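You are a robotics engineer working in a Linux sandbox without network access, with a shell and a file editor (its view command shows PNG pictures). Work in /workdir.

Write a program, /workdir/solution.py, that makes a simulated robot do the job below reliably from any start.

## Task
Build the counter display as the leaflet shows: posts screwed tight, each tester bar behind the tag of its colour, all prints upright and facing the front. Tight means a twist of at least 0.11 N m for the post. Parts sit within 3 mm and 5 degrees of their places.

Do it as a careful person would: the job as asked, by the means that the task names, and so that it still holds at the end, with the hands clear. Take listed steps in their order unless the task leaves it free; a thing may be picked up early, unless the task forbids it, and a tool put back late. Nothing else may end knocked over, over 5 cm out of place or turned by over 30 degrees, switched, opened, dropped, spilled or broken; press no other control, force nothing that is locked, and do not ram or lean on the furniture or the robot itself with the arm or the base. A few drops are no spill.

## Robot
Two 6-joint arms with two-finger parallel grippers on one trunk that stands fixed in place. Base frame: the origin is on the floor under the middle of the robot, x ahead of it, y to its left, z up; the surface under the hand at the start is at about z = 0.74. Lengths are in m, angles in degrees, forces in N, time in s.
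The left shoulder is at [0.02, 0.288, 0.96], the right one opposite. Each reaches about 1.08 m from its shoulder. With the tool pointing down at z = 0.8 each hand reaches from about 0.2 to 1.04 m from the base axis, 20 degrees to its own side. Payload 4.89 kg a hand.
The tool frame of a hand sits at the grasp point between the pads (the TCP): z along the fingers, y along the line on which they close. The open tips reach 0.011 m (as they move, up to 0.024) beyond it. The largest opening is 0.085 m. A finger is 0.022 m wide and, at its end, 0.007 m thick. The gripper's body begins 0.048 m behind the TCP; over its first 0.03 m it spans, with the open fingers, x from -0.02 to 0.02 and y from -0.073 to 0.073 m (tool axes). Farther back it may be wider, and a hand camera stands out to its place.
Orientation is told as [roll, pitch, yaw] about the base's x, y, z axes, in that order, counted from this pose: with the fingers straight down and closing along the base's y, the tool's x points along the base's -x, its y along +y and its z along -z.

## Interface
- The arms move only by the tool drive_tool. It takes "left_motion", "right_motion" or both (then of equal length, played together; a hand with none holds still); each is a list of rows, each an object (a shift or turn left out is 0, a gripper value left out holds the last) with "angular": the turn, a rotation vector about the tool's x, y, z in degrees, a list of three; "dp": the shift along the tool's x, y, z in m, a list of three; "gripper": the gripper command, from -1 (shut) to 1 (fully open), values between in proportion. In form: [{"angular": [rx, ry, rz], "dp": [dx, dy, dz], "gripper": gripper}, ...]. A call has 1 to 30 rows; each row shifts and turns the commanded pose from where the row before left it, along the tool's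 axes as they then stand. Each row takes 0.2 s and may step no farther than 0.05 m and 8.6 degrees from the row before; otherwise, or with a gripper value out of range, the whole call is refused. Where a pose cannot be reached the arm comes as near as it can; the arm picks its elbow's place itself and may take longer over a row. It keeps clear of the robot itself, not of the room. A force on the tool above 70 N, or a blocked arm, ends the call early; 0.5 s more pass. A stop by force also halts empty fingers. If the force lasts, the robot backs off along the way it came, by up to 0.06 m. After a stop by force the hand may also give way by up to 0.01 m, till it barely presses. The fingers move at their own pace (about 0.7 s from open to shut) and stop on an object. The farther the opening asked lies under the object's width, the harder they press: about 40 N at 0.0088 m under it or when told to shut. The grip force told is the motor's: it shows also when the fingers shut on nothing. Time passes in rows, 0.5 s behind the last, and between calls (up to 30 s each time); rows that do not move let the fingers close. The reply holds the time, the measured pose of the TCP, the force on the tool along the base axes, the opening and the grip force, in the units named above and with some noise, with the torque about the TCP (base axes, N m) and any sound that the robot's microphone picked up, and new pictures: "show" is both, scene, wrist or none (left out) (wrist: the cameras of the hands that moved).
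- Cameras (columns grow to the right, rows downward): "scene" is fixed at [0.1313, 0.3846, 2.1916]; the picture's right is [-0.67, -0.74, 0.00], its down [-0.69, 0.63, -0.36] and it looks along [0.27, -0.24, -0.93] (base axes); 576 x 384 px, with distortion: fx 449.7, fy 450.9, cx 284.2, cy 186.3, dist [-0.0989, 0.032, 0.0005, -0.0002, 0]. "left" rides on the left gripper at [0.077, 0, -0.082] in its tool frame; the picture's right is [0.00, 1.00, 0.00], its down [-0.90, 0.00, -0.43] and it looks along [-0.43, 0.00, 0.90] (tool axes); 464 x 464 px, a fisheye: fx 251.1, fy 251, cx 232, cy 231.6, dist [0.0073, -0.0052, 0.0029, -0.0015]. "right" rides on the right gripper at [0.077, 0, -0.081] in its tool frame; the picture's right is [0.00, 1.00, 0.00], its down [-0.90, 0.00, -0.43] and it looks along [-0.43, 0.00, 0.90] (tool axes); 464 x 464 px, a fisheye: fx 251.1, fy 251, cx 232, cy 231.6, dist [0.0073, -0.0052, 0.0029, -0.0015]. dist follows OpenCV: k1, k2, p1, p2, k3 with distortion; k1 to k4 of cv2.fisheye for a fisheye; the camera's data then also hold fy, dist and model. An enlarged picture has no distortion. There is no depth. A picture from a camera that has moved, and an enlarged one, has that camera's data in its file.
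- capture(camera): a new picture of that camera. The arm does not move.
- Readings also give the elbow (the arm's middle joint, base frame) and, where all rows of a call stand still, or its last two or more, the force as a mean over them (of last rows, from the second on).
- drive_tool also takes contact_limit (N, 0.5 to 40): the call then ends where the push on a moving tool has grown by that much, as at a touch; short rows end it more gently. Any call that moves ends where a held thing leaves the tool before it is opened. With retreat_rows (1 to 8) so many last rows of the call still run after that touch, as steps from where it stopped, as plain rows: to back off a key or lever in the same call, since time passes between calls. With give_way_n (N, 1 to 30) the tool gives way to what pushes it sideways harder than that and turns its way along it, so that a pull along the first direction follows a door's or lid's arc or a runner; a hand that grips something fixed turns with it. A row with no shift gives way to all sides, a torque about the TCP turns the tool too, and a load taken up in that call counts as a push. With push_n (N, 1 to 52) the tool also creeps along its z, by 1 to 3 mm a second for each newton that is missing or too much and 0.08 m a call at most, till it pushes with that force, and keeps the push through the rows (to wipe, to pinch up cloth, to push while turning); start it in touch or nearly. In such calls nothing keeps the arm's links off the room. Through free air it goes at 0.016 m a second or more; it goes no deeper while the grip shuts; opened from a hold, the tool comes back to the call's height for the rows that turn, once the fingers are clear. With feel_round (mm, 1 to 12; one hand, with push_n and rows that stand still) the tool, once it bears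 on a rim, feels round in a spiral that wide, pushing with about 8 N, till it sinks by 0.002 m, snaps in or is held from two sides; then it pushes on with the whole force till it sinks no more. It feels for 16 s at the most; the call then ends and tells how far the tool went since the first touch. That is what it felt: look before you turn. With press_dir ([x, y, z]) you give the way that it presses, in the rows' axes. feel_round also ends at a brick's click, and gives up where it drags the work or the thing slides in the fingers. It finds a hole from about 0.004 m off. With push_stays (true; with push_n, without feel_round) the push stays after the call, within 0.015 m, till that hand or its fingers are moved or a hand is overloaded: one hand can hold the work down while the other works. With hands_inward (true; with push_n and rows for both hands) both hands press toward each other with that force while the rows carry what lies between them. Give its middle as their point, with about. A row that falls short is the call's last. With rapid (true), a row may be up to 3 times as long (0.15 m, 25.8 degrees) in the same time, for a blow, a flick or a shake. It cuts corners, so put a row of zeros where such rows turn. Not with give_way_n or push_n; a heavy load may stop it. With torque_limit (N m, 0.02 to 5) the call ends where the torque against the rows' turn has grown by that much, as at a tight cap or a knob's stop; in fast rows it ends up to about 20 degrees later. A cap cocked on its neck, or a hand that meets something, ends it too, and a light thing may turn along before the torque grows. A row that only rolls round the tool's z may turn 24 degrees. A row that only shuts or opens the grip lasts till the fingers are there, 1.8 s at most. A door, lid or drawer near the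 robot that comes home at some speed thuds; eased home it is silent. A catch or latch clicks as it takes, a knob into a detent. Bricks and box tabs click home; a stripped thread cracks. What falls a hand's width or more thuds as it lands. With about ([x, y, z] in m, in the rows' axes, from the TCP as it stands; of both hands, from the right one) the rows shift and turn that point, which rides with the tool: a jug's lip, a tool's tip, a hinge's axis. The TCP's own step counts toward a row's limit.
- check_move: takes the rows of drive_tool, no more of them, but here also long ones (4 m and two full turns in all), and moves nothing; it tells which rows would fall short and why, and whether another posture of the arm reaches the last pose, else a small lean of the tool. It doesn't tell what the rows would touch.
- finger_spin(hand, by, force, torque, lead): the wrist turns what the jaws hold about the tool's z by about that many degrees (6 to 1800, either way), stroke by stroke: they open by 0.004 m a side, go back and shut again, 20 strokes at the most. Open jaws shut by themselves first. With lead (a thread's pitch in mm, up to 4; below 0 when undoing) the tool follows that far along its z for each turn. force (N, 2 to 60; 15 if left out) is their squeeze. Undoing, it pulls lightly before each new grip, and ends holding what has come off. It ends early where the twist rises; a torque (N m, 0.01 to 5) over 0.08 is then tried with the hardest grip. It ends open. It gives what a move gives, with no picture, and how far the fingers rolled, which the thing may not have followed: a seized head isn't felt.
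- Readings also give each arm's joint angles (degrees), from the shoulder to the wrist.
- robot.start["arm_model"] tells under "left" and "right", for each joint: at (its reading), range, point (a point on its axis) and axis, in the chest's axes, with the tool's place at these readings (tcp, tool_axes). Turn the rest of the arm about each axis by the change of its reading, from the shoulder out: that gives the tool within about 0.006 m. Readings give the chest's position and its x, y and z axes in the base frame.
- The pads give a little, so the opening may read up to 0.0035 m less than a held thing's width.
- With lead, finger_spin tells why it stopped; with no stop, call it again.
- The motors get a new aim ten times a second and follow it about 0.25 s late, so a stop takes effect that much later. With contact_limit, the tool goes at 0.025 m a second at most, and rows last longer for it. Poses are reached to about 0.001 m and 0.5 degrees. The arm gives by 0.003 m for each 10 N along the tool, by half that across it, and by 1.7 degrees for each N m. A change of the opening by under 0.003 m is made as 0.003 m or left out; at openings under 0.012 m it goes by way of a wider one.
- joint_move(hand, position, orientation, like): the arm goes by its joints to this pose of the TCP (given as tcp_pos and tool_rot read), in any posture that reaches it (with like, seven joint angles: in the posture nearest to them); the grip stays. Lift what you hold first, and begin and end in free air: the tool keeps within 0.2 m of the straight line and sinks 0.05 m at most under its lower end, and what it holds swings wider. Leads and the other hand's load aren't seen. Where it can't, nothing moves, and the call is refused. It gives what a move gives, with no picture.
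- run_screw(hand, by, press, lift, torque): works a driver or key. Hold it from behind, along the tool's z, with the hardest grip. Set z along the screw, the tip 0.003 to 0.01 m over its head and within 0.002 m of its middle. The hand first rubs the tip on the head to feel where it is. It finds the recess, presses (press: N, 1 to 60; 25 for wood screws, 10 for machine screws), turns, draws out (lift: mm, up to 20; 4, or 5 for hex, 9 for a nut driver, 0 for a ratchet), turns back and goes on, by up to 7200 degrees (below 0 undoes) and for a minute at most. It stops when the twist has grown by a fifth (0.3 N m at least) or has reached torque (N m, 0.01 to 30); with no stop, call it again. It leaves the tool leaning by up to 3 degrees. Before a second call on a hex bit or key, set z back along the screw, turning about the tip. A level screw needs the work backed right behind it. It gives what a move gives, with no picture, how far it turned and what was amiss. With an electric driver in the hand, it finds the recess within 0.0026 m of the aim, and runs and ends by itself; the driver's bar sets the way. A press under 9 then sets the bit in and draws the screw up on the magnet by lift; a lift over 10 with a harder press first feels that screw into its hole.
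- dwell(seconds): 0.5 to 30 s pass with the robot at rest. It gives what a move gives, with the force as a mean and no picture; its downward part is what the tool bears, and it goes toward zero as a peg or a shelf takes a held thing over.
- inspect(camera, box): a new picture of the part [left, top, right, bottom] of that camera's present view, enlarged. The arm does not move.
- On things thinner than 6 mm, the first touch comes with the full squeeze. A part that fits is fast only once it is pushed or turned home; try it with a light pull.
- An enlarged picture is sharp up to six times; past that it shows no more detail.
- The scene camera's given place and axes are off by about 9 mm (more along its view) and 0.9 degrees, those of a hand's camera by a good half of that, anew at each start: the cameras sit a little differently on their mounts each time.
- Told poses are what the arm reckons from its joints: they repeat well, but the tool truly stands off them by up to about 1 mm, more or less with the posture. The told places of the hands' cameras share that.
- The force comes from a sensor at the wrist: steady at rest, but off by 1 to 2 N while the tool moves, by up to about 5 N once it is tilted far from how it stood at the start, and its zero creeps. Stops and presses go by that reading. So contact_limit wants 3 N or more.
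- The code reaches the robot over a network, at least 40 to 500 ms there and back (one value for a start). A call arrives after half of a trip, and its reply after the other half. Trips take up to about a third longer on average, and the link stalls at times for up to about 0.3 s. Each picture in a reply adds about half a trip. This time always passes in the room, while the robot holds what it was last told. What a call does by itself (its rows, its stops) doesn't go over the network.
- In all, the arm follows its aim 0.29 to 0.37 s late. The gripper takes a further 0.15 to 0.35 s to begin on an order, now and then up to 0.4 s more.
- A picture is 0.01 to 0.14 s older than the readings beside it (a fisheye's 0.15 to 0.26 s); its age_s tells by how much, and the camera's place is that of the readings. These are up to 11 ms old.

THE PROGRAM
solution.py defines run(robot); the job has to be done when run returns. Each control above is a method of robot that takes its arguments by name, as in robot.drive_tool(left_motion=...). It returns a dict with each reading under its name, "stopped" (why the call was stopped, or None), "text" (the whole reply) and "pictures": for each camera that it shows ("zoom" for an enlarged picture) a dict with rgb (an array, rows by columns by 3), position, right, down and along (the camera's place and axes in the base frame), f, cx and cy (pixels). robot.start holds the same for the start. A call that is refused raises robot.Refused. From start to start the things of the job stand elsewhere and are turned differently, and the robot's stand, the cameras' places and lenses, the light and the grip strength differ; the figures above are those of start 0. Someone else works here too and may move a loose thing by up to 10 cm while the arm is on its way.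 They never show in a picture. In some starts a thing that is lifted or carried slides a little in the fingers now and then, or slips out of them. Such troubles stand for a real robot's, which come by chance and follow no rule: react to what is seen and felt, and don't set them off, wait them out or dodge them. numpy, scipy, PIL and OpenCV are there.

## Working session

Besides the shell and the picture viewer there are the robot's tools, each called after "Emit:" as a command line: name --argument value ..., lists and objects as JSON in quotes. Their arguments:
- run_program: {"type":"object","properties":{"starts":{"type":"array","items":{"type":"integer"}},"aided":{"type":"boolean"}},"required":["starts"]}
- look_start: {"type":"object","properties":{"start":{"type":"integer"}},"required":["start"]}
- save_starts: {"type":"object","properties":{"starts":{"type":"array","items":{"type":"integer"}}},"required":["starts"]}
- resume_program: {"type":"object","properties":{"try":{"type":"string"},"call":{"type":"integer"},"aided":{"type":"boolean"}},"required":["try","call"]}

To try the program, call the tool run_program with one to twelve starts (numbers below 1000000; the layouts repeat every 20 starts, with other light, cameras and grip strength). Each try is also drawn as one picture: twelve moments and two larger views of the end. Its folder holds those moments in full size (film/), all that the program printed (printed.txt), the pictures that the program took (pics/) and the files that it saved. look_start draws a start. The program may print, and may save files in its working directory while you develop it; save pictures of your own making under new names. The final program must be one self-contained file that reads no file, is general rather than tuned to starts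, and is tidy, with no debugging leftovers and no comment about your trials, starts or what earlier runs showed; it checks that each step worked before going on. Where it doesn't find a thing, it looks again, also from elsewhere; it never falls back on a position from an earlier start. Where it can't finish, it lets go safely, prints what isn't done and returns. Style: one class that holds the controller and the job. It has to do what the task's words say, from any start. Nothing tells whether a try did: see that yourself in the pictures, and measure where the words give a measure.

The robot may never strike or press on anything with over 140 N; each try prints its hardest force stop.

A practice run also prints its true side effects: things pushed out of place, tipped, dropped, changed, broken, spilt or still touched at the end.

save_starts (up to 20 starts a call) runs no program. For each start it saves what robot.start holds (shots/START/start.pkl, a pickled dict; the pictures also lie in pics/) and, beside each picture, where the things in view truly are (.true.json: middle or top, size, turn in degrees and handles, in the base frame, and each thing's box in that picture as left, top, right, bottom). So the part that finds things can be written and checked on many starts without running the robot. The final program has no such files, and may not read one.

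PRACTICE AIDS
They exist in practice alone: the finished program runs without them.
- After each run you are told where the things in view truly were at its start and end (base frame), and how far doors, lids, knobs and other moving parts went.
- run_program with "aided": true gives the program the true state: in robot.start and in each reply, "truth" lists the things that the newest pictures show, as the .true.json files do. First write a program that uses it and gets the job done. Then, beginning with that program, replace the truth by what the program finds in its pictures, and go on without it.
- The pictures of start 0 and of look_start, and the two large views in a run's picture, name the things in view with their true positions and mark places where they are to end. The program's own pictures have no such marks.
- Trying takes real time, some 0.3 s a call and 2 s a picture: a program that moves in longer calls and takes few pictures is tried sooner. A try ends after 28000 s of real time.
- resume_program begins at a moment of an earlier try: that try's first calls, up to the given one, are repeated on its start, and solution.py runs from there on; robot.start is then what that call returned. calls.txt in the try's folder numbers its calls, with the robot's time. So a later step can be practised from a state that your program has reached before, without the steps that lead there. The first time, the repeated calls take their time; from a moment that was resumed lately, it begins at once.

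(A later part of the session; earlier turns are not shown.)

```bash
cd /workdir; grep -E "DROP|trace|TROUBLE|GIVEN|!|plan" runs/028_start106/log.txt | grep -v "on purpose\|cost 0.[0-3] " | sed 's/ along.*//; s/TROUBLE/T/' | cut -c1-170
```

```text
 276  DROP cheek [572.8 268.5 860.9] [0.1 0. 4.7]
 320  trace cheek 0.57 3581 [573.4 268.3 790.9] [-0. 0.2 3.8] | err [0.4 1.3 -0.1] y-86.0 t0
 463  DROP cheek [568.9 19.4 897.3] [-0.2 0.2 1.]
 512  trace cheek 0.55 3782 [568.9 19.3 808.7] [0. 0. 0.6] | err [0.9 0.3 -0.3] y-89.0 t0
 666  DROP post [538.8 -334.5 936.7] [-0.2 0. 30.]
 719  trace post 0.10 50 [306.4 161.2 847.5] [-70.8 117.8 45.] | err [-153.6 496.2 -3.5] y90.0 t0
 768  trace post 0.09 27 [296.1 -207.8 920.3] [7.3 -119.2 126.3] | err [-163.9 127.2 69.3] y90.0 t0
 808  trace post 0.09 19 [286.1 -111.5 991.8] [-138.3 12.6 -2.1] | err [-173.9 223.5 140.8] y90.0 t0
1078  DROP post [503.4 -272.2 949.9] [-0.2 -0. -149.1]
1124  trace post 0.63 3706 [657. -297.7 759.8] [-66.3 65.4 -46.5] | err [-1. 0.3 0.8] y106.0 t90
1124  plan post right cost 3.5 width 0.022
1364  DROP shelf [540.8 398.3 832.9] [0.2 0.5 91.]
1410  trace shelf 0.59 2203 [539.7 399.1 756.9] [-125.7 -124.7 -4.5] | err [-0.3 2.1 -0.1] y0.0 t0
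1410  plan shelf left cost 9.4 width 0.056
1446  !advance stopped in row 14 (left hand): the force on the tool changed by as much as was asked; the commanded pose now lies on the row's line, as far
1447  !advance stopped in row 2 (left hand): the force on the tool changed by as much as was asked; the commanded pose now lies on the row's line, as far
1450  T the left hand met something on its way to the shelf
1493  trace shelf 0.55 2418 [539.7 398.6 756.9] [0.1 -0.1 89.5] | err [-0.3 1.6 -0.1] y0.0 t0
1608  !stop left stopped in row 8 (left hand): the held thing left the tool; [0.001 0.001 -0.001] [-0.001 0. 0.001] [0.522, 0.4589, 0.8605] [0.1, 0.2, -3.5]
1608  T the shelf has left the fingers
1652  trace shelf 0.63 5851 [525.8 468.3 757.2] [-120.6 131.3 3.] | err [-0.2 0.3 0.2] y-4.0 t0
1652  plan shelf left cost 9.2 width 0.056
1726  T no free way for the left hand
1726  T no free way for the left hand
1726  T no free way for the left hand
1726  T no free way for the left hand
1746  !stop right [0.002 0.002 -0.134] [0.006 0.002 -0.004] [0.5127, 0.4511, 0.9327] [-0.1, 44.7, -90.1]
```

```bash
cd /workdir; ls; wc -l src/*; ls runs | tail -8; cat tmp/make.py; cat tmp/sub.py
```

```text
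pics
runs
shots
solution.py
src
start0
tmp
  387 src/a_head.py
  190 src/b_motion.py
   87 src/c_vision.py
   16 src/collect.py
  286 src/d_fit.py
  159 src/e_find.py
  107 src/e_trace.py
  199 src/f_grasp.py
  206 src/g_job.py
    4 src/y_tail.py
   58 src/z_dev.py
 1699 total
027_start89
027_start91
027_start96
027_start97
027_start98
027_start99
028_start101
028_start106
import glob,re,sys
s=''.join(open(f).read() for f in sorted(glob.glob('/workdir/src/[a-h]_*.py'))+['/workdir/src/z_dev.py','/workdir/src/y_tail.py'])
if 'final' in sys.argv:
    s=re.sub(r'#DEV\{.*?#DEV\}\n','',s,flags=re.S); s=''.join(l for l in s.splitlines(True) if '#DEV' not in l)
open('/workdir/solution.py','w').write(s); compile(s,'s','exec'); print(len(s.splitlines()),'lines')
def sub(f,a,b,n=1):
    s=open(f).read(); assert s.count(a)>=1,(f,a); assert n==0 or s.count(a)==n,(f,a,s.count(a)); open(f,'w').write(s.replace(a,b))
A,B,C,D,E_,F,G,Z=['/workdir/src/'+x for x in ('a_head.py','b_motion.py','c_vision.py','d_fit.py','e_find.py','f_grasp.py','g_job.py','z_dev.py')]
```

```bash
cd /workdir; cat src/a_head.py
```

```text
"""Builds the counter display: cheeks, posts, shelves, tags, tester bars and header.

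Parts are found by fitting their shapes to the hand cameras' pictures. A pose is a 4 x 4
matrix in the robot's base frame. A part's own frame has its origin under its middle, x to
the back of the finished display, y to the left and z up. Shapes are given in millimetres.
"""
import itertools
from types import SimpleNamespace as Record

import cv2
import numpy as np
from scipy import ndimage
from scipy.spatial.transform import Rotation

MM = 0.001
DEG = np.pi / 180
X, Y, Z = np.eye(3)
SIDE = {"left": 1, "right": -1}
OTHER = {"left": "right", "right": "left"}
DOWN = np.diag([-1.0, 1.0, -1.0, 1.0])
LENS = np.array([0.077, 0.0, -0.082])
HUB = {"left": np.array([0.06, 0.42, 0.96]), "right": np.array([0.06, -0.42, 0.96])}
PARKING = {"left": (0.38, 0.36, 1.1), "right": (0.38, -0.45, 1.1)}

# A colour is a stretch in (log red/green, log blue/green), a slack round it and a range of
# log brightness, all counted from the table's wood.
COLOURS = {
    "teal": ((-0.38, 0.21), (-1.3, 0.17), 0.08, -2.0, 0.1),
    "white": ((-0.11, 0.19), (-0.14, 0.25), 0.05, -0.15, 1.0),
    "wood": ((0.06, -0.12), (0.35, -0.5), 0.08, -1.8, -0.25),
    "mint": ((-0.5, 0.18), (-1.1, 0.2), 0.09, -0.9, 0.3),
    "rose": ((0.1, 0.3), (0.3, 0.38), 0.07, -1.1, 0.2),
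    "oat": ((-0.05, 0.04), (-0.03, -0.04), 0.05, -0.7, 0.3),
    "charcoal": ((-0.13, 0.24), (-0.18, 0.33), 0.05, -2.5, -0.55),
}

# blocks: x, y and z range, rounding, colour.  rods: x, y, z range, radius, colour.
# pockets: x and y range, z.  holes: x, y, z, radius.  marks: x, y and z range, colour.
# pillow: x, y, z and rounding along one long edge of a pack, from its middle to its fin.
# prints: x of a face, then y and z of the corners of a line that is printed on it.
SHAPES = {
    "base": dict(
        blocks=[(-104, 104, -155, 155, 0, 18, 0, "teal")],
        rods=[(82, y, 18, 31, 4, None) for y in (110, -110)],
        pockets=[(-88.5, 44.5, y - 5.5, y + 5.5, 18) for y in (136, -136)]),
    "cheek": dict(
        blocks=[(4, 66, -5, 5, 0, 88, 0.6, "wood"), (-66, 4, -5, 5, 0, 28, 0.6, "wood")],
        rods=[(36, 0, 88, 101, 3.5, None), (-36, 0, 28, 41, 3.5, None)]),
    "post": dict(rods=[(0, 0, 0, 190, 11, "wood"), (0, 0, 190, 205, 3.5, None)]),
    "shelf": dict(
        blocks=[(-28, 28, -146, 146, 0, 18, 0, "white")],
        pockets=[(-0.4, 22.2, y - 59.4, y + 59.4, 18) for y in (64, -64)]
        + [(-23.5, -16.7, y - 23.5, y + 23.5, 18) for y in (64, -64)],
        holes=[(0, y, 18, 3.9) for y in (136, -136)],
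        marks=[(-29, -27, -146, 146, 0, 18, None)]),
    "tag": dict(blocks=[(-3, 3, -23, 23, 0, 27, 0.6, "own")], marks=[(-4, 4, -24, 24, 0, 14, None)]),
    "bar": dict(
        blocks=[(-10.5, 10.5, -41, 41, 0, 61, 8, None), (-0.4, 0.4, -57.3, 57.3, 0, 61, 0, None)],
        pillow=[(10, 0, 60.5, 5.6), (10, 35.6, 58.8, 3.9), (9.7, 41.4, 57.4, 5), (8, 47.1, 58.7, 1.4),
                (3.9, 50, 58.6, 1.3), (1.5, 52.3, 59, 0)],
        prints=[(-10.5, -6, 54, -40, 54, -40, 42, -8.5, 42, -8.5, 34.8, 5.5, 34.8, 5.7, 50, -5, 50),
                (-10.5, 28.5, 45, 28.5, 35, 18.5, 35, 18.5, 45), (-10.5, 40, 18.3, -40, 18.3)],
        marks=[(-11, 11, -40, 40, 46, 62, "own"), (-1, 1, -58, 58, -1, 60, None)]),
    "header": dict(
        blocks=[(-13, 13, -124, 124, 0, 12, 0, "teal"), (-3, 3, -95, 95, 12, 91, 0, "teal")],
        holes=[(0, y, 12, 4.7) for y in (110, -110)],
        marks=[(-2.9, 4, -96, 96, 13, 92, "white")]),
}

# The leaflet's order: kind, colour, index of the part that carries it (0 is the base), place on that.
LEAFLET = [
    ("cheek", None, 0, (-22, 136, 6)), ("cheek", None, 0, (-22, -136, 6)),
    ("post", None, 0, (82, 110, 18)), ("post", None, 0, (82, -110, 18)),
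    ("shelf", None, 0, (-58, 0, 34)), ("shelf", None, 0, (14, 0, 94)),
    ("tag", "mint", 5, (-20.1, 64, 7)), ("tag", "rose", 5, (-20.1, -64, 7)),
    ("tag", "charcoal", 6, (-20.1, 64, 7)), ("tag", "oat", 6, (-20.1, -64, 7)),
    ("bar", "mint", 5, (10.9, 64, 6)), ("bar", "rose", 5, (10.9, -64, 6)),
    ("bar", "charcoal", 6, (10.9, 64, 6)), ("bar", "oat", 6, (10.9, -64, 6)),
    ("header", None, 0, (82, 0, 208)),
]
THREAD = 6 * MM
TWIST = 0.17

# How deep a part goes into its seat, from what depth on it may be pushed, and its play in x and y.
FITS = {"cheek": (12, 5, 0.6, 0.6), "post": (7, 2, 0.8, 0.8), "shelf": (14, 2, 1.2, 1.2),
        "tag": (11, 2, 0.4, 0.5), "bar": (12, 2, 0.8, 1.8), "header": (15, 2, 1.8, 1.8)}

# Ways to take a part, the best first: closing axis, width, point for the pads to cover.
GRASPS = {
    "cheek": [(Y, 10, (22, 0, 72)), (X, 62, (35, 0, 55))],
    "post": [(Y, 22, (0, 0, 162)), (Y, 22, (0, 0, 100))],
    "shelf": [(X, 56, (0, y, 11)) for y in (0, 45, -45)] + [(Z, 18, (x, 0, 9)) for x in (20, -20)],
    "tag": [(X, 6, (0, 0, 22.5)), (Y, 46, (0, 0, 12))],
    "bar": [(X, 21, (0, 0, 52))] + [(Z, 61, (0, y, 30.5)) for y in (28, -28)],
    "header": [(X, 6, (0, y, 70)) for y in (0, 55, -55)] + [(Z, 12, (x, 0, 6)) for x in (9, -9)]
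    + [(X, 26, (0, 0, 4))],
}

# How a part that doesn't stand upright may lie, as turns in degrees.
LYING = {"base": [], "cheek": [90 * X, -90 * X], "post": [90 * X], "shelf": [90 * Y, -90 * Y, 180 * Y],
         "tag": [90 * Y], "bar": [90 * Y], "header": [97 * Y, -97 * Y]}

# Stretches of the table round the base (x and y range) and the parts that are sought there first.
ZONES = [((-250, 150, 160, 560), ("shelf", "cheek")), ((0, 350, -500, -100), ("header",)),
         ((-230, 100, -500, -170), ("post", "bar", "tag")), ((-330, -110, -220, 220), ()), ((110, 330, -200, 160), ())]

# Spaces round the base that the hands keep out of: the wall, the leaflet and the shop's stock.
KEEP_OUT = [(-900, 900, 620, 900, 0, 1500), (165, 600, 80, 620, 0, 280), (-300, 600, -900, -520, 0, 90)]

# Scores of a fit: worth a closer look, enough to follow a known part, to accept a find, beyond doubt.
MAYBE, SEEN, FOUND, SURE = 0.23, 0.33, 0.44, 0.55
STANDOFF = 0.07
CELL = 0.004


#DEV{
class Spy:
    def __init__(self, robot):
        self.inner, self.truth = robot, {}

    def __getattr__(self, name):
        call = getattr(self.inner, name)
        if name not in ("capture", "inspect"):
            return call

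        def wrapped(**k):
            reply = call(**k)
            self.truth = reply.get("truth") or (self.truth if name == "inspect" else [])
            return reply
        return wrapped


#DEV}
def frame(shift=(0, 0, 0), turn=(0, 0, 0)):
    """The pose, or stack of poses, with this position and rotation vector."""
    shift, turn = np.broadcast_arrays(np.asarray(shift, float), np.asarray(turn, float))
    pose = np.tile(np.eye(4), shift.shape[:-1] + (1, 1))
    rotation = Rotation.from_rotvec(turn.reshape(-1, 3).copy()).as_matrix()
    pose[..., :3, :3] = rotation.reshape(shift.shape + (3,))
    pose[..., :3, 3] = shift
    return pose


def from_axes(x, y, z, origin=(0, 0, 0)):
    pose = np.eye(4)
    pose[:3] = np.column_stack([x, y, z, origin])
    return pose


def inverse(pose):
    return np.linalg.inv(pose)


def carry(pose, points):
    """Points (..., n, 3) moved by poses (..., 4, 4)."""
    return points @ np.swapaxes(pose[..., :3, :3], -1, -2) + pose[..., None, :3, 3]


def unit(vectors):
    return vectors / (np.linalg.norm(vectors, axis=-1, keepdims=True) + 1e-12)


def difference(start, end):
    """The shift and the turn, in base axes, that lead from one pose to another."""
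    turn = Rotation.from_matrix(end[:3, :3] @ start[:3, :3].T).as_rotvec()
    return end[:3, 3] - start[:3, 3], turn


def between(start, end, shares):
    """Poses at these shares of the straight way from one pose to another."""
    shift, turn = difference(start, end)
    shares = np.asarray(shares, float)[..., None]
    poses = frame(turn=shares * turn) @ start
    poses[..., :3, 3] = start[:3, 3] + shares * shift
    return poses


def square(middle, reach):
    """The x and y range round a point."""
    return np.repeat(middle[:2], 2) + np.array([-1, 1, -1, 1]) * reach


def best_of(poses, count, measure):
    """So many of the poses with the highest measure, the best first."""
    values = [measure(poses[i:i + 4000]) for i in range(0, len(poses), 4000)]
    return poses[np.argsort(-np.concatenate([[], *values]))[:count]]


def boxes_of(ranges, scale=MM):
    """Boxes (pose of the middle, half sizes) for rows of x, y and z ranges."""
    ranges = np.array(ranges, float).reshape(-1, 3, 2) * scale
    return frame(ranges.mean(2)), np.abs(ranges[..., 1] - ranges[..., 0]) / 2


def joined(groups):
    return tuple(np.concatenate(column) for column in zip(*groups))


def box_gaps(poses, half, others, other_half):
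    """Least gap between each of the boxes (..., n) and any of the other boxes (m)."""
    flat = poses.reshape(-1, 4, 4)
    half = np.broadcast_to(half, poses.shape[:-2] + (3,)).reshape(-1, 3)
    back = inverse(others)
    middles = carry(back, flat[:, :3, 3])
    rough = np.linalg.norm(np.maximum(np.abs(middles) - other_half[:, None], 0), axis=2)
    j, i = np.nonzero(rough - np.linalg.norm(half, axis=1) < 0.03)
    own = np.swapaxes(back[j, :3, :3] @ flat[i, :3, :3], 1, 2)
    crossed = np.cross(np.eye(3)[:, None], own[:, None]).reshape(-1, 9, 3) + 1e-7 * Z
    axes = np.concatenate([np.broadcast_to(np.eye(3), own.shape), own, unit(crossed)], 1)
    apart = (np.abs(axes @ middles[j, i][..., None]) - np.abs(axes) @ other_half[j][..., None]
             - np.abs(axes @ np.swapaxes(own, 1, 2)) @ half[i][..., None])
    gaps = np.full(len(flat), 0.03)
    np.minimum.at(gaps, i, apart[..., 0].max(1, initial=-1))
    return gaps.reshape(poses.shape[:-2])


def ray_box(origins, rays, pose, half):
    """How far the rays run till they meet the box; infinite where they miss it."""
    start = (origins - pose[:3, 3]) @ pose[:3, :3]
    rays = rays @ pose[:3, :3] + 1e-12
    low, high = (-half - start) / rays, (half - start) / rays
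    enter, leave = np.minimum(low, high).max(-1), np.maximum(low, high).min(-1)
    return np.where((enter < leave) & (leave > 0), enter, np.inf)


def fingertip(width):
    """How far the fingertips reach beyond the TCP at this opening."""
    return np.sqrt(0.0575 ** 2 - (width / 2 - 0.0055) ** 2) - 0.033


def gripper_boxes(width):
    """The gripper in its tool frame; the last box is its camera."""
    pad, tip = width / 2 / MM, fingertip(width) / MM
    knuckle, wide = pad + 31, 62 + 0.28 * pad
    finger = [(11, pad, pad + 7.5, tip - 6, tip), (11, pad, pad + 14.5, tip - 43, tip - 6),
              (14, pad + 2, knuckle, tip - 53, tip - 43),
              (15, pad + 2, (knuckle + wide) / 2, tip - 72, tip - 53),
              (19, 10, wide, -78 - 0.4 * pad, tip - 72)]
    return boxes_of([(-x, x, s * a, s * b, c, d) for x, a, b, c, d in finger for s in (1, -1)]
                    + [(-20, 20, -38, 38, -100, -48), (-36, 36, -36, 36, -200, -95),
                       (-58, -30, -18, 18, -125, -84), (66, 100, -20, 20, -118, -80)])


def make_shape(blocks=(), rods=(), pockets=(), holes=(), pillow=(), prints=(), marks=()):
    """Samples of a shape's edges and coloured faces, and the boxes that it fills."""
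    edges, skin = [], []
    ranges = [b[:6] for b in blocks] + [(x - r, x + r, y - r, y + r, a, b) for x, y, a, b, r, _ in rods]
    limits = np.array(ranges, float).reshape(-1, 3, 2)
    pitch = max(np.ptp(limits) / 30, 2.5)

    def spaced(start, end, least=5):
        count = max(least, int(np.linalg.norm(end - start) / pitch))
        return start + (np.arange(count)[:, None] + 1) / (count + 1) * (end - start)

    def buried(point, own):
        inside = ((point > limits[..., 0]) & (point < limits[..., 1])).all(1)
        return np.delete(inside, own).any()

    def line(start, end, first, second, radius=0, own=-1):
        for point in spaced(start, end):
            rim = point + radius * unit(first + second)
            if own < 0 or not any(buried(rim + s * (first - second), own) for s in (1, -1)):
                edges.append((point, unit(end - start), first, second, radius, own))

    def around(count):
        return [np.cos(a) * X + np.sin(a) * Y for a in np.arange(count) * 2 * np.pi / count]

    def paint(point, normal, colour, own):
        for mark in marks:
            if (mark[0:6:2] <= point).all() and (point <= mark[1:6:2]).all():
                colour = mark[6]
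        if colour and not buried(point + normal, own):
            skin.append((point, normal, colour))

    for own, (*_, radius, colour) in enumerate(blocks):
        middle, half = limits[own].mean(1), np.ptp(limits[own], axis=1) / 2
        for (a, b, c), s in itertools.product([(X, Y, Z), (Y, Z, X), (Z, X, Y)], (1, -1)):
            for t in (1, -1) if colour else ():
                corner, run = middle + (s * a + t * b) * (half - radius), c * (half - radius)
                line(corner - run, corner + run, s * a, t * b, radius, own)
            inner = np.maximum(half - radius, half / 2)
            for u, v in itertools.product(spaced(-b * inner, b * inner, 1), spaced(-c * inner, c * inner, 1)):
                paint(middle + s * a * half + u + v, s * a, colour, own)
    for own, (x, y, low, high, radius, colour) in enumerate(rods, len(blocks)):
        foot, head = np.array([x, y, low], float), np.array([x, y, high], float)
        for out in around(4):
            line(foot, head, out, np.cross(Z, out), radius, own)
        for out in around(0 if colour else 12):
            edges.append((head + (radius - 0.9) * out - 0.9 * Z, np.cross(Z, out), Z, out, 0.9, own))
        for out in around(20 if colour else 0):
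            edges += [(end + radius * out, np.cross(Z, out), up, out, 0, own) for end, up in ((foot, -Z), (head, Z))]
            for point in spaced(foot, head)[::3]:
                paint(point + radius * out, out, colour, own)
    for x0, x1, y0, y1, z in pockets:
        corners = np.array([(x0, y0, z), (x1, y0, z), (x1, y1, z), (x0, y1, z)], float)
        for start, end in zip(corners, np.roll(corners, -1, 0)):
            line(start, end, Z, np.cross(Z, unit(end - start)))
    for sx, sy, sz in itertools.product((1, -1), repeat=3) if pillow else ():
        middle = limits[0].mean(1)
        knots = (np.array(pillow)[:, :3] - middle) * (sx, sy, sz) + middle
        for start, end, (*_, radius) in zip(knots, knots[1:], pillow):
            along = unit(end - start)
            out, up = unit(np.cross(along, Z)) * sx * sy, unit(np.cross(X, along)) * sy * sz
            edges += [(point - radius * (out + up), along, up, out, radius, int(radius < 2))
                      for point in spaced(start, end, 3)]
            if start[1] and sz > 0:
                edges += [(point - 2 * out, Z, before, out, 2, 1)
                          for point in spaced(start * (1, 1, 0) + 6 * Z, start - 6 * Z)[::2]]
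            before = out
        fin = middle + sy * limits[1, 1, 1] * Y
        edges += [(fin + (sx + 2) * sz * z * Z, Z, unit(X + 0.1 * sy * Y), unit(0.1 * sy * Y - X), 0, 1) for z in (6, 9)]
    for x, *course in prints:
        corners, legible = np.array([(x, y, z) for y, z in zip(course[::2], course[1::2])]), unit(np.sign(x) * X - 0.4 * Z)
        for start, end in zip(corners, corners[1:]):
            edges += [(point, unit(end - start), legible, legible, 0, -1) for point in spaced(start, end, 2)]
    for x, y, z, radius in holes:
        edges += [((x, y, z) + radius * out, np.cross(Z, out), Z, -out, 0, -1) for out in around(8)]

    return packed(edges, skin, limits)


def packed(edges, skin, limits):
    """A shape in metres, its samples shuffled so that any first few stand for the whole."""
    order = np.random.default_rng(0).permutation
    point, along, first, second, radius, owner = map(np.array, zip(*[edges[i] for i in order(len(edges))]))
    spot, facing, colour = map(np.array, zip(*[skin[i] for i in order(len(skin))[:120]]))
    corners = np.array(list(itertools.chain(*[itertools.product(*limit) for limit in limits]))) * MM
    return Record(point=point * MM, along=along, first=first, second=second, radius=radius * MM, owner=owner,
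                  spot=spot * MM, facing=facing, colour=colour, boxes=boxes_of(limits), corners=corners,
                  middle=(corners.min(0) + corners.max(0)) / 2, size=np.linalg.norm(np.ptp(corners, axis=0)),
                  edges=edges, skin=skin, limits=limits)


def assemble(pieces):
    """One shape out of several, each with its shift, without the samples that lie under another piece."""
    edges, skin, limits = [], [], []
    for shape, shift in pieces:
        edges += [(point + shift, *rest, own + len(limits) * (own >= 0)) for point, *rest, own in shape.edges]
        skin += [(point + shift, *rest) for point, *rest in shape.skin]
        limits += list(shape.limits + np.array(shift)[:, None])
    low, high = np.array(limits).transpose(2, 0, 1)

    def covered(point):
        return ((low[:, :2] < point[:2]).all(1) & (point[:2] < high[:, :2]).all(1) & (point[2] < low[:, 2] + 13)).any()

    return packed([edge for edge in edges if not covered(edge[0] + (edge[4] + 1) * (edge[2] + edge[3]))],
                  [spot for spot in skin if spot[1][2] > 0 and not covered(spot[0] + Z)], np.array(limits))


def make_grasps(shape, ways):
    """Tool poses in the part's frame, from all sides and to several depths, with their widths and costs."""
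    grasps = []
    for rank, (axis, width, anchor) in enumerate(ways):
        alongs = carry(frame(turn=np.arange(0, 360, 15)[:, None] * DEG * axis), np.roll(axis, 1)[None])[:, 0]
        poses, half = gripper_boxes((width + 3) * MM)
        for along, past, closing in itertools.product(alongs, (8, 4.5, 1.5), (axis, -axis)):
            origin = np.multiply(anchor, MM) + (past * MM - fingertip(width * MM)) * along
            tool = from_axes(np.cross(closing, along), closing, along, origin)
            if box_gaps(tool @ poses, half, *shape.boxes).min() > MM:
                grasps.append(Record(tool=tool, width=width * MM, cost=min(rank, 1) + (8 - past) * 0.12))
    return grasps


def project(view, points, camera=None):
    """Pixels of points, and the points' distances from the camera."""
    camera = view.camera if camera is None else camera
    local = (points - camera[:3, 3]) @ camera[:3, :3]
    across = np.hypot(local[..., 0], local[..., 1]) + 1e-9
    if view.lens is None:
        scale = 1 / np.maximum(local[..., 2], 1e-3)
    else:
        angle = np.arctan2(across, local[..., 2])
        scale = angle * np.polyval(view.lens, angle * angle) / across
    return local[..., :2] * scale[..., None] * view.focal + view.centre, np.hypot(across, local[..., 2])


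def outline(shape, poses, eye, count=None):
    """Where the shape's edges lie as seen from the eye, which show, and which are its silhouette."""
    point, first, second, radius = (a[:count] for a in (shape.point, shape.first, shape.second, shape.radius))
    eyes = np.einsum("...ji,...j->...i", poses[..., :3, :3], eye - poses[..., :3, 3])
    a = eyes @ first.T - (point * first).sum(1) - radius / 2
    b = eyes @ second.T - (point * second).sum(1) - radius / 2
    rim = (a > 0) != (b > 0)
    out = unit(np.where(rim, np.abs(b), 1)[..., None] * first + np.where(rim, np.abs(a), 1)[..., None] * second)
    back = np.swapaxes(poses[..., :3, :3], -1, -2)
    shows = rim | ((a > 0) & (radius < 1.5 * MM))
    return carry(poses, point + radius[:, None] * out), shape.along[:count] @ back, out @ back, shows, rim
```

```bash
cd /workdir; cat src/b_motion.py src/c_vision.py
```

```text
class DisplayBuilder:
    """Looks, plans and drives both arms to build the display. A failed step raises RuntimeError."""

    def __init__(self, robot):
        self.robot = robot
        self.robot = Spy(robot)  #DEV
        self.state = robot.start
        self.random = np.random.default_rng(0)
        self.shapes = {kind: make_shape(**spec) for kind, spec in SHAPES.items()}
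        self.grasps = {kind: make_grasps(self.shapes[kind], ways) for kind, ways in GRASPS.items()}
        self.skew = {hand: np.eye(4) for hand in SIDE}
        self.mount = {hand: np.eye(4) for hand in SIDE}
        self.aim = {hand: self.tool(hand) for hand in SIDE}
        self.held = {hand: None for hand in SIDE}
        self.table = 0.74
        self.base = self.thing("base")
        self.things = [self.base] + [self.thing(kind, colour) for kind, colour, _, _ in LEAFLET]
        self.built = self.thing("base")
        self.built.members = [self.base]
        for part, (_, _, carrier, place) in zip(self.things[1:], LEAFLET):
            part.carrier, part.seat = self.things[carrier], frame(np.multiply(place, MM))
        self.room = [boxes_of([(-1, 0.15, -1, 1, 0, 2)], 1)]
        self.unseen = []
        self.wall = 0.6
        self.wood, self.first_view = {}, {}
        for hand in SIDE:
            self.view_of(hand, robot.start["pictures"][hand])

    def thing(self, kind, colour=None):
        return Record(kind=kind, colour=colour, name=f"{colour} {kind}" if colour else kind,
                      shape=self.shapes[kind], pose=None, hold=None, grasp=None, carrier=None, seat=None,
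                      placed=False, lost=True, askew=False, before=None, tried=[], doubts=[], members=[])

    # ------------------------------------------------------------------ driving

    def tool(self, hand):
        """The tool's pose as read, brought in line with the place of its camera in the last picture."""
        turn = Rotation.from_euler("xyz", self.state[hand + "_tool_rot"], degrees=True).as_rotvec()
        return frame(self.state[hand + "_tcp_pos"], turn) @ DOWN @ self.skew[hand]

    def width(self, hand):
        return self.state[hand + "_grip_width"]

    def offset(self, hand, pose):
        """How far the tool is from this pose, a degree counting as 2.5 mm."""
        shift, turn = map(np.linalg.norm, difference(self.tool(hand), pose))
        return max(shift, 2.5 * MM * turn / DEG)

    def drive(self, hand, *poses, step=0.04, **limits):
        """Moves the tool straight through these poses; tells whether it got there."""
        stations = [self.aim[hand]]
        for pose in poses:
            shift, turn = map(np.linalg.norm, difference(stations[-1], pose))
            count = int(max(shift / step, turn / (7 * DEG))) + 1
            stations.extend(between(stations[-1], pose, np.arange(1, count + 1) / count))
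        steps = inverse(np.array(stations[:-1])) @ np.array(stations[1:])
        turns = Rotation.from_matrix(steps[:, :3, :3]).as_rotvec(degrees=True)
        rows = [{"dp": s[:3, 3].tolist(), "angular": t.tolist()} for s, t in zip(steps, turns)]
        rows += [] if limits else [{"dp": [0, 0, 0]}] * 2
        for first in range(0, len(rows), 30):
            self.state = self.robot.drive_tool(**{hand + "_motion": rows[first:first + 30]}, **limits)
            if self.state["stopped"]:
                break
        arrived = not self.state["stopped"] and self.offset(hand, poses[-1]) < 0.01
        if not arrived and not (limits and "changed by as much" in (self.state["stopped"] or "")): self.log("  !stop", hand, (self.state["stopped"] or "")[:60], *[v.round(3) for v in difference(self.tool(hand), poses[-1])], self.state[hand + "_tcp_pos"], self.state[hand + "_tool_rot"])  #DEV
        reached = poses[-1] if arrived else min(stations, key=lambda pose: self.offset(hand, pose))
        self.aim[hand] = between(reached, self.tool(hand), 0.3 if self.offset(hand, reached) < 0.003 else 1)
        self.check_hold(hand)
        return arrived

    def grip(self, hand, width):
        command = float(np.clip(width / 0.0425 - 1, -1, 1))
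        self.state = self.robot.drive_tool(**{hand + "_motion": [{"gripper": command}]})

    def holder(self, part):
        return next((hand for hand in SIDE if self.held[hand] is part), None)

    def check_hold(self, hand):
        """Keeps track of the part in this hand, and raises if it has left the fingers."""
        part = self.held[hand]
        if part:
            if self.width(hand) < part.grasp.width - 0.004 or self.state[hand + "_finger_force"] < 5:
                self.held[hand] = None
                part.pose, part.lost = self.tool(hand) @ part.hold, True
                raise RuntimeError(f"the {part.name} has left the fingers")
            part.pose = self.tool(hand) @ part.hold

    # ------------------------------------------------------------------ planning

    def arm(self, hand, tools):
        """For tool poses: which the arm reaches, its last joint's angle, and its three wrist housings."""
        side, hub, along = SIDE[hand], HUB[hand], tools[:, :3, 2]
        wrist = tools[:, :3, 3] - 0.242 * along
        offset = wrist - hub
        span = np.hypot(offset[:, 0], offset[:, 1])
        heading = np.arctan2(offset[:, 1], offset[:, 0]) + side * np.arcsin(0.1333 / np.maximum(span, 0.14))
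        lateral = np.stack([-np.sin(heading), np.cos(heading), 0 * heading], 1)
        link = np.cross(along, lateral)
        middle = wrist - 0.1 * unit(link)
        outer = middle + side * 0.1333 * lateral
        roll = np.arctan2((link * tools[:, :3, 1]).sum(1), -(link * tools[:, :3, 0]).sum(1))
        reach = np.linalg.norm(outer - hub, axis=1)
        good = ((reach > 0.25) & (reach < 0.805) & (span > 0.25) & (np.abs(roll) < 165 * DEG)
                & (np.linalg.norm(link, axis=1) > 0.45) & (unit(link)[:, 2] > -0.6) & (along[:, 2] < 0.1)
                & (outer[:, 1] + np.abs(lateral) @ (0.06, 0.055, 0) + 0.01 < self.wall))
        return good, roll, np.stack([wrist, middle, outer], 1)

    def placed_boxes(self, things):
        return [(t.pose @ t.shape.boxes[0], t.shape.boxes[1]) for t in things if not t.lost]

    def obstacles(self, *ignored):
        """Boxes of the room and of all things that are neither in a hand nor named here."""
        skipped = [id(t) for t in (*ignored, *self.held.values())]
        table = boxes_of([(0, 2, -2, 2, 0, self.table)], 1)
        return joined([table] + self.room + self.unseen + self.placed_boxes([t for t in self.things if id(t) not in skipped]))

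    def clearance(self, hand, tools, width, obstacles, load=None):
        """Least gap of the hand, its wrist and its load to the obstacles; -1 where out of reach."""
        good, _, housings = self.arm(hand, tools)
        poses, half = joined([gripper_boxes(width)] + ([load] if load else []))
        gaps = np.full(len(tools), -1.0)
        gaps[good] = np.minimum(box_gaps(tools[good, None] @ poses, half, *obstacles).min(1),
                                box_gaps(frame(housings[good]), np.full(3, 0.045), *obstacles).min(1))
        return gaps

    def other_arm(self, hand):
        """Boxes of the other hand and of its wrist."""
        other = self.tool(OTHER[hand])
        poses, half = gripper_boxes(self.width(OTHER[hand]))
        return [(other @ poses, half), (frame(self.arm(OTHER[hand], other[None])[2][0]), np.full((3, 3), 0.06))]

    def surroundings(self, hand):
        """All obstacles to this hand, the other arm and what that holds included."""
        part = None if self.held[hand] else self.held[OTHER[hand]]
        return joined([self.obstacles()] + self.other_arm(hand) + self.placed_boxes([part] if part else []))

    def route(self, hand, start, goal, width, obstacles, load=None):
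        """Waypoints that rise, cross well clear of the obstacles and come down on the goal, or None."""
        obstacles = joined([obstacles, boxes_of([(0, 2, -2, 2, 0, self.table + 0.02)], 1)])
        nudges = np.linspace(0, 1, 300)[:, None] * self.random.normal(size=(2, 300, 3))
        nearby = start @ frame(0.01 * nudges[0], 3 * DEG * nudges[1])
        start = nearby[self.arm(hand, nearby)[0].argmax()]

        def raised(pose, margin):
            poses = frame(np.arange(0, max(0.01, 1.22 - pose[2, 3]), 0.03)[:, None] * Z) @ pose
            gaps = self.clearance(hand, poses, width, obstacles, load)
            free = np.logical_and.accumulate(gaps[1:] > min(gaps[0], 0) - MM)
            return poses[np.append(True, free) & (gaps > margin)]

        def crossing(a, b, bulge):
            rolls = self.arm(hand, np.array([a, b]))[1]
            a, b = np.array([a, b]) @ frame(turn=-rolls[:, None] * Z)
            shift, turn = map(np.linalg.norm, difference(a, b))
            count = (shift + np.linalg.norm(bulge)) / 0.02 + (turn + np.ptp(rolls)) / (5 * DEG)
            shares = np.linspace(0, 1, int(count) + 2)[:, None]
            poses = between(a, b, shares[:, 0]) @ frame(turn=(rolls[0] + shares * (rolls[1] - rolls[0])) * Z)
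            return frame(np.sin(np.pi * shares) * bulge) @ poses

        def length(way):
            a, b, bulge = way
            return a[2, 3] + b[2, 3] + np.linalg.norm(a[:3, 3] - b[:3, 3]) + 1.5 * np.linalg.norm(bulge)

        bulges = [up * Z - near * X for up in (0, 0.06, 0.12) for near in (0, 0.1, 0.2)]
        for margin in (0.025, 0.015, 0.006):
            for way in sorted(itertools.product(raised(start, margin), raised(goal, margin), bulges), key=length)[:300]:
                poses = crossing(*way)
                if all(self.clearance(hand, some, width, obstacles, load).min() > margin for some in (poses[::5], poses)):
                    return [poses[0], *poses[:-1:5], poses[-1], poses[-1], goal]
        return None

    def load(self, part, hold):
        return hold @ part.shape.boxes[0], part.shape.boxes[1]

    def travel(self, hand, *goals):
        """Takes the hand, with what it holds, round all known obstacles to the first of these poses with a free way."""
        part = self.held[hand]
        for goal in goals:
            way = self.route(hand, self.tool(hand), goal, self.width(hand), self.surroundings(hand),
                             part and self.load(part, part.hold))
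            if way:
                if self.drive(hand, *way):
                    return
                raise RuntimeError(f"the {hand} hand was stopped on its way")
        raise RuntimeError(f"no free way for the {hand} hand")

    def park(self, hand):
        if np.linalg.norm(self.tool(hand)[:3, 3] - PARKING[hand]) > 0.02:
            self.travel(hand, frame(PARKING[hand]) @ DOWN)

    # ------------------------------------------------------------------ seeing

    def view_of(self, hand, picture):
        """A picture with its camera, its colours and the distances to its edges by direction."""
        rgb = picture["rgb"].astype(np.float32)
        view = Record(hand=hand, tool=self.tool(hand), width=self.width(hand), rgb=cv2.GaussianBlur(rgb, (0, 0), 0.7),
                      told=from_axes(*(picture[key] for key in ("right", "down", "along", "position"))),
                      focal=np.array([picture["f"], picture.get("fy", picture["f"])]),
                      centre=np.array([picture["cx"], picture["cy"]]), limit=np.array(rgb.shape[1::-1]) - 1,
                      lens=[*picture["dist"][3::-1], 1] if picture.get("model") == "fisheye" else None)
        view.raw = picture  #DEV
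        first = self.first_view.setdefault(hand, view)
        view.tool = view.told @ inverse(first.told) @ first.tool
        view.camera = self.camera(view, self.mount[hand])
        skew = inverse(self.tool(hand)) @ view.tool
        self.skew[hand], self.aim[hand] = self.skew[hand] @ skew, self.aim[hand] @ skew
        across = (np.stack(np.meshgrid(*[np.arange(1.5, n, 4) for n in view.limit]), -1) - view.centre) / view.focal
        radius = np.linalg.norm(across, axis=2, keepdims=True)
        view.rays = unit(np.dstack([across, radius / np.tan(radius) if view.lens else np.ones_like(radius)]))

        tone = np.log(view.rgb + 25)
        slopes = np.stack([cv2.Sobel(tone, cv2.CV_32F, *order) / 8 for order in ((1, 0), (0, 1))])
        channel = (slopes ** 2).sum(0).argmax(2)
        dx, dy = np.take_along_axis(slopes, channel[None, ..., None], 3)[..., 0]
        view.faint = max(0.012, 2.2 * np.median(np.hypot(dx, dy)))
        edges = cv2.Canny(*(np.int16(d / view.faint * 100) for d in (dx, dy)), 100, 160, L2gradient=True) > 0
        direction = np.arctan2(dy, dx)
        view.edge_distance = np.stack([
            cv2.distanceTransform(np.uint8(~edges | (np.abs(np.sin(direction - k * np.pi / 8)) > 0.35)), cv2.DIST_L2, 3)
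            for k in range(8)])

        red, green, blue = np.log(cv2.GaussianBlur(rgb, (0, 0), 1.2) + 4).transpose(2, 0, 1)
        hues = np.dstack([red - green, blue - green, green])
        if hand not in self.wood:
            below = hues[1::4, 1::4][(view.rays @ view.camera[:3, :3].T)[..., 2] < -0.6]
            bright = below[below[:, 2] > np.median(below[:, 2])]
            warmth = bright[:, 0] - bright[:, 1]
            self.wood[hand] = np.median(bright[warmth > np.percentile(warmth, 65)], axis=0)
        view.hues, view.likeness = hues - self.wood[hand], {}
        return view

    def camera(self, view, mount):
        return view.tool @ mount @ inverse(view.tool) @ view.told

    def photograph(self, hand, points=None):
        """A picture from where the hand is, enlarged on these points if they are given."""
        if points is not None:
            first = self.first_view[hand]
            pixels = project(first, points, self.tool(hand) @ inverse(first.tool) @ self.camera(first, self.mount[hand]))[0]
            low, high = np.clip([pixels.min(0) - 12, pixels.max(0) + 12], 0, first.limit)
            side = max((high - low).max(), 90)
            if side < 260:
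                corner = np.clip((low + high - side) / 2, 0, first.limit - side)
                box = [int(v) for v in (*corner, *(corner + side))]
                return self.view_of(hand, self.robot.inspect(camera=hand, box=box)["pictures"]["zoom"])
        return self.view_of(hand, self.robot.capture(camera=hand)["pictures"][hand])

    def viewpoints(self, hand, points, distance, count, facing=None, views=()):
        """So many pictures of these points from different directions, the first from above or nearest to an axis."""
        self.park(OTHER[hand])
        target = (points.min(0) + points.max(0)) / 2
        leans = [(0, 0, 0)] + [lean * DEG * np.array([np.cos(a), np.sin(a), 0])
                               for lean in (15, 28, 40) for a in np.arange(8) * np.pi / 4]
        poses = (frame(turn=leans)[:, None] @ frame(turn=np.arange(12)[:, None] * 30 * DEG * Z) @ DOWN).reshape(-1, 4, 4)
        poses[:, :3, 3] = target - poses[:, :3, :3] @ (LENS + distance * unit(Z - 0.15 * X))
        poses = poses[(self.clearance(hand, poses, self.width(hand), self.surroundings(hand)) > 0.025)
                      & (np.abs(self.arm(hand, poses)[1]) < 115 * DEG)]

        def turns(pose):
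            return Rotation.from_matrix(poses[:, :3, :3] @ pose[:3, :3].T).magnitude()

        views = list(views)
        while len(views) < count and len(poses):
            cost = (2 * np.linalg.norm(poses[:, :3, 3] - self.tool(hand)[:3, 3], axis=1)
                    + 0.4 * turns(self.tool(hand)) + (3 if views else 8) * (1 + poses[:, 2, 2]))
            if facing is not None:
                sight = poses[:, :3, :3] @ unit(Z - 0.15 * X)
                cost -= (2 if views else 10) * np.where(facing[0], sight[:, 0], np.abs(sight @ facing))
            if views:
                cost += 9 * np.any([turns(view.tool) < 5 * DEG for view in views], axis=0)
                cost -= np.min([(0.2 + 0.3 * count) * np.minimum(turns(view.tool), 1.3)
                                + 4 * np.minimum(np.linalg.norm(poses[:, :3, 2] - view.tool[:3, 2], axis=1), 0.45)
                                for view in views], axis=0)
            self.travel(hand, *poses[cost.argsort()[:40:5]])
            views.append(self.photograph(hand, points))
        return views
```

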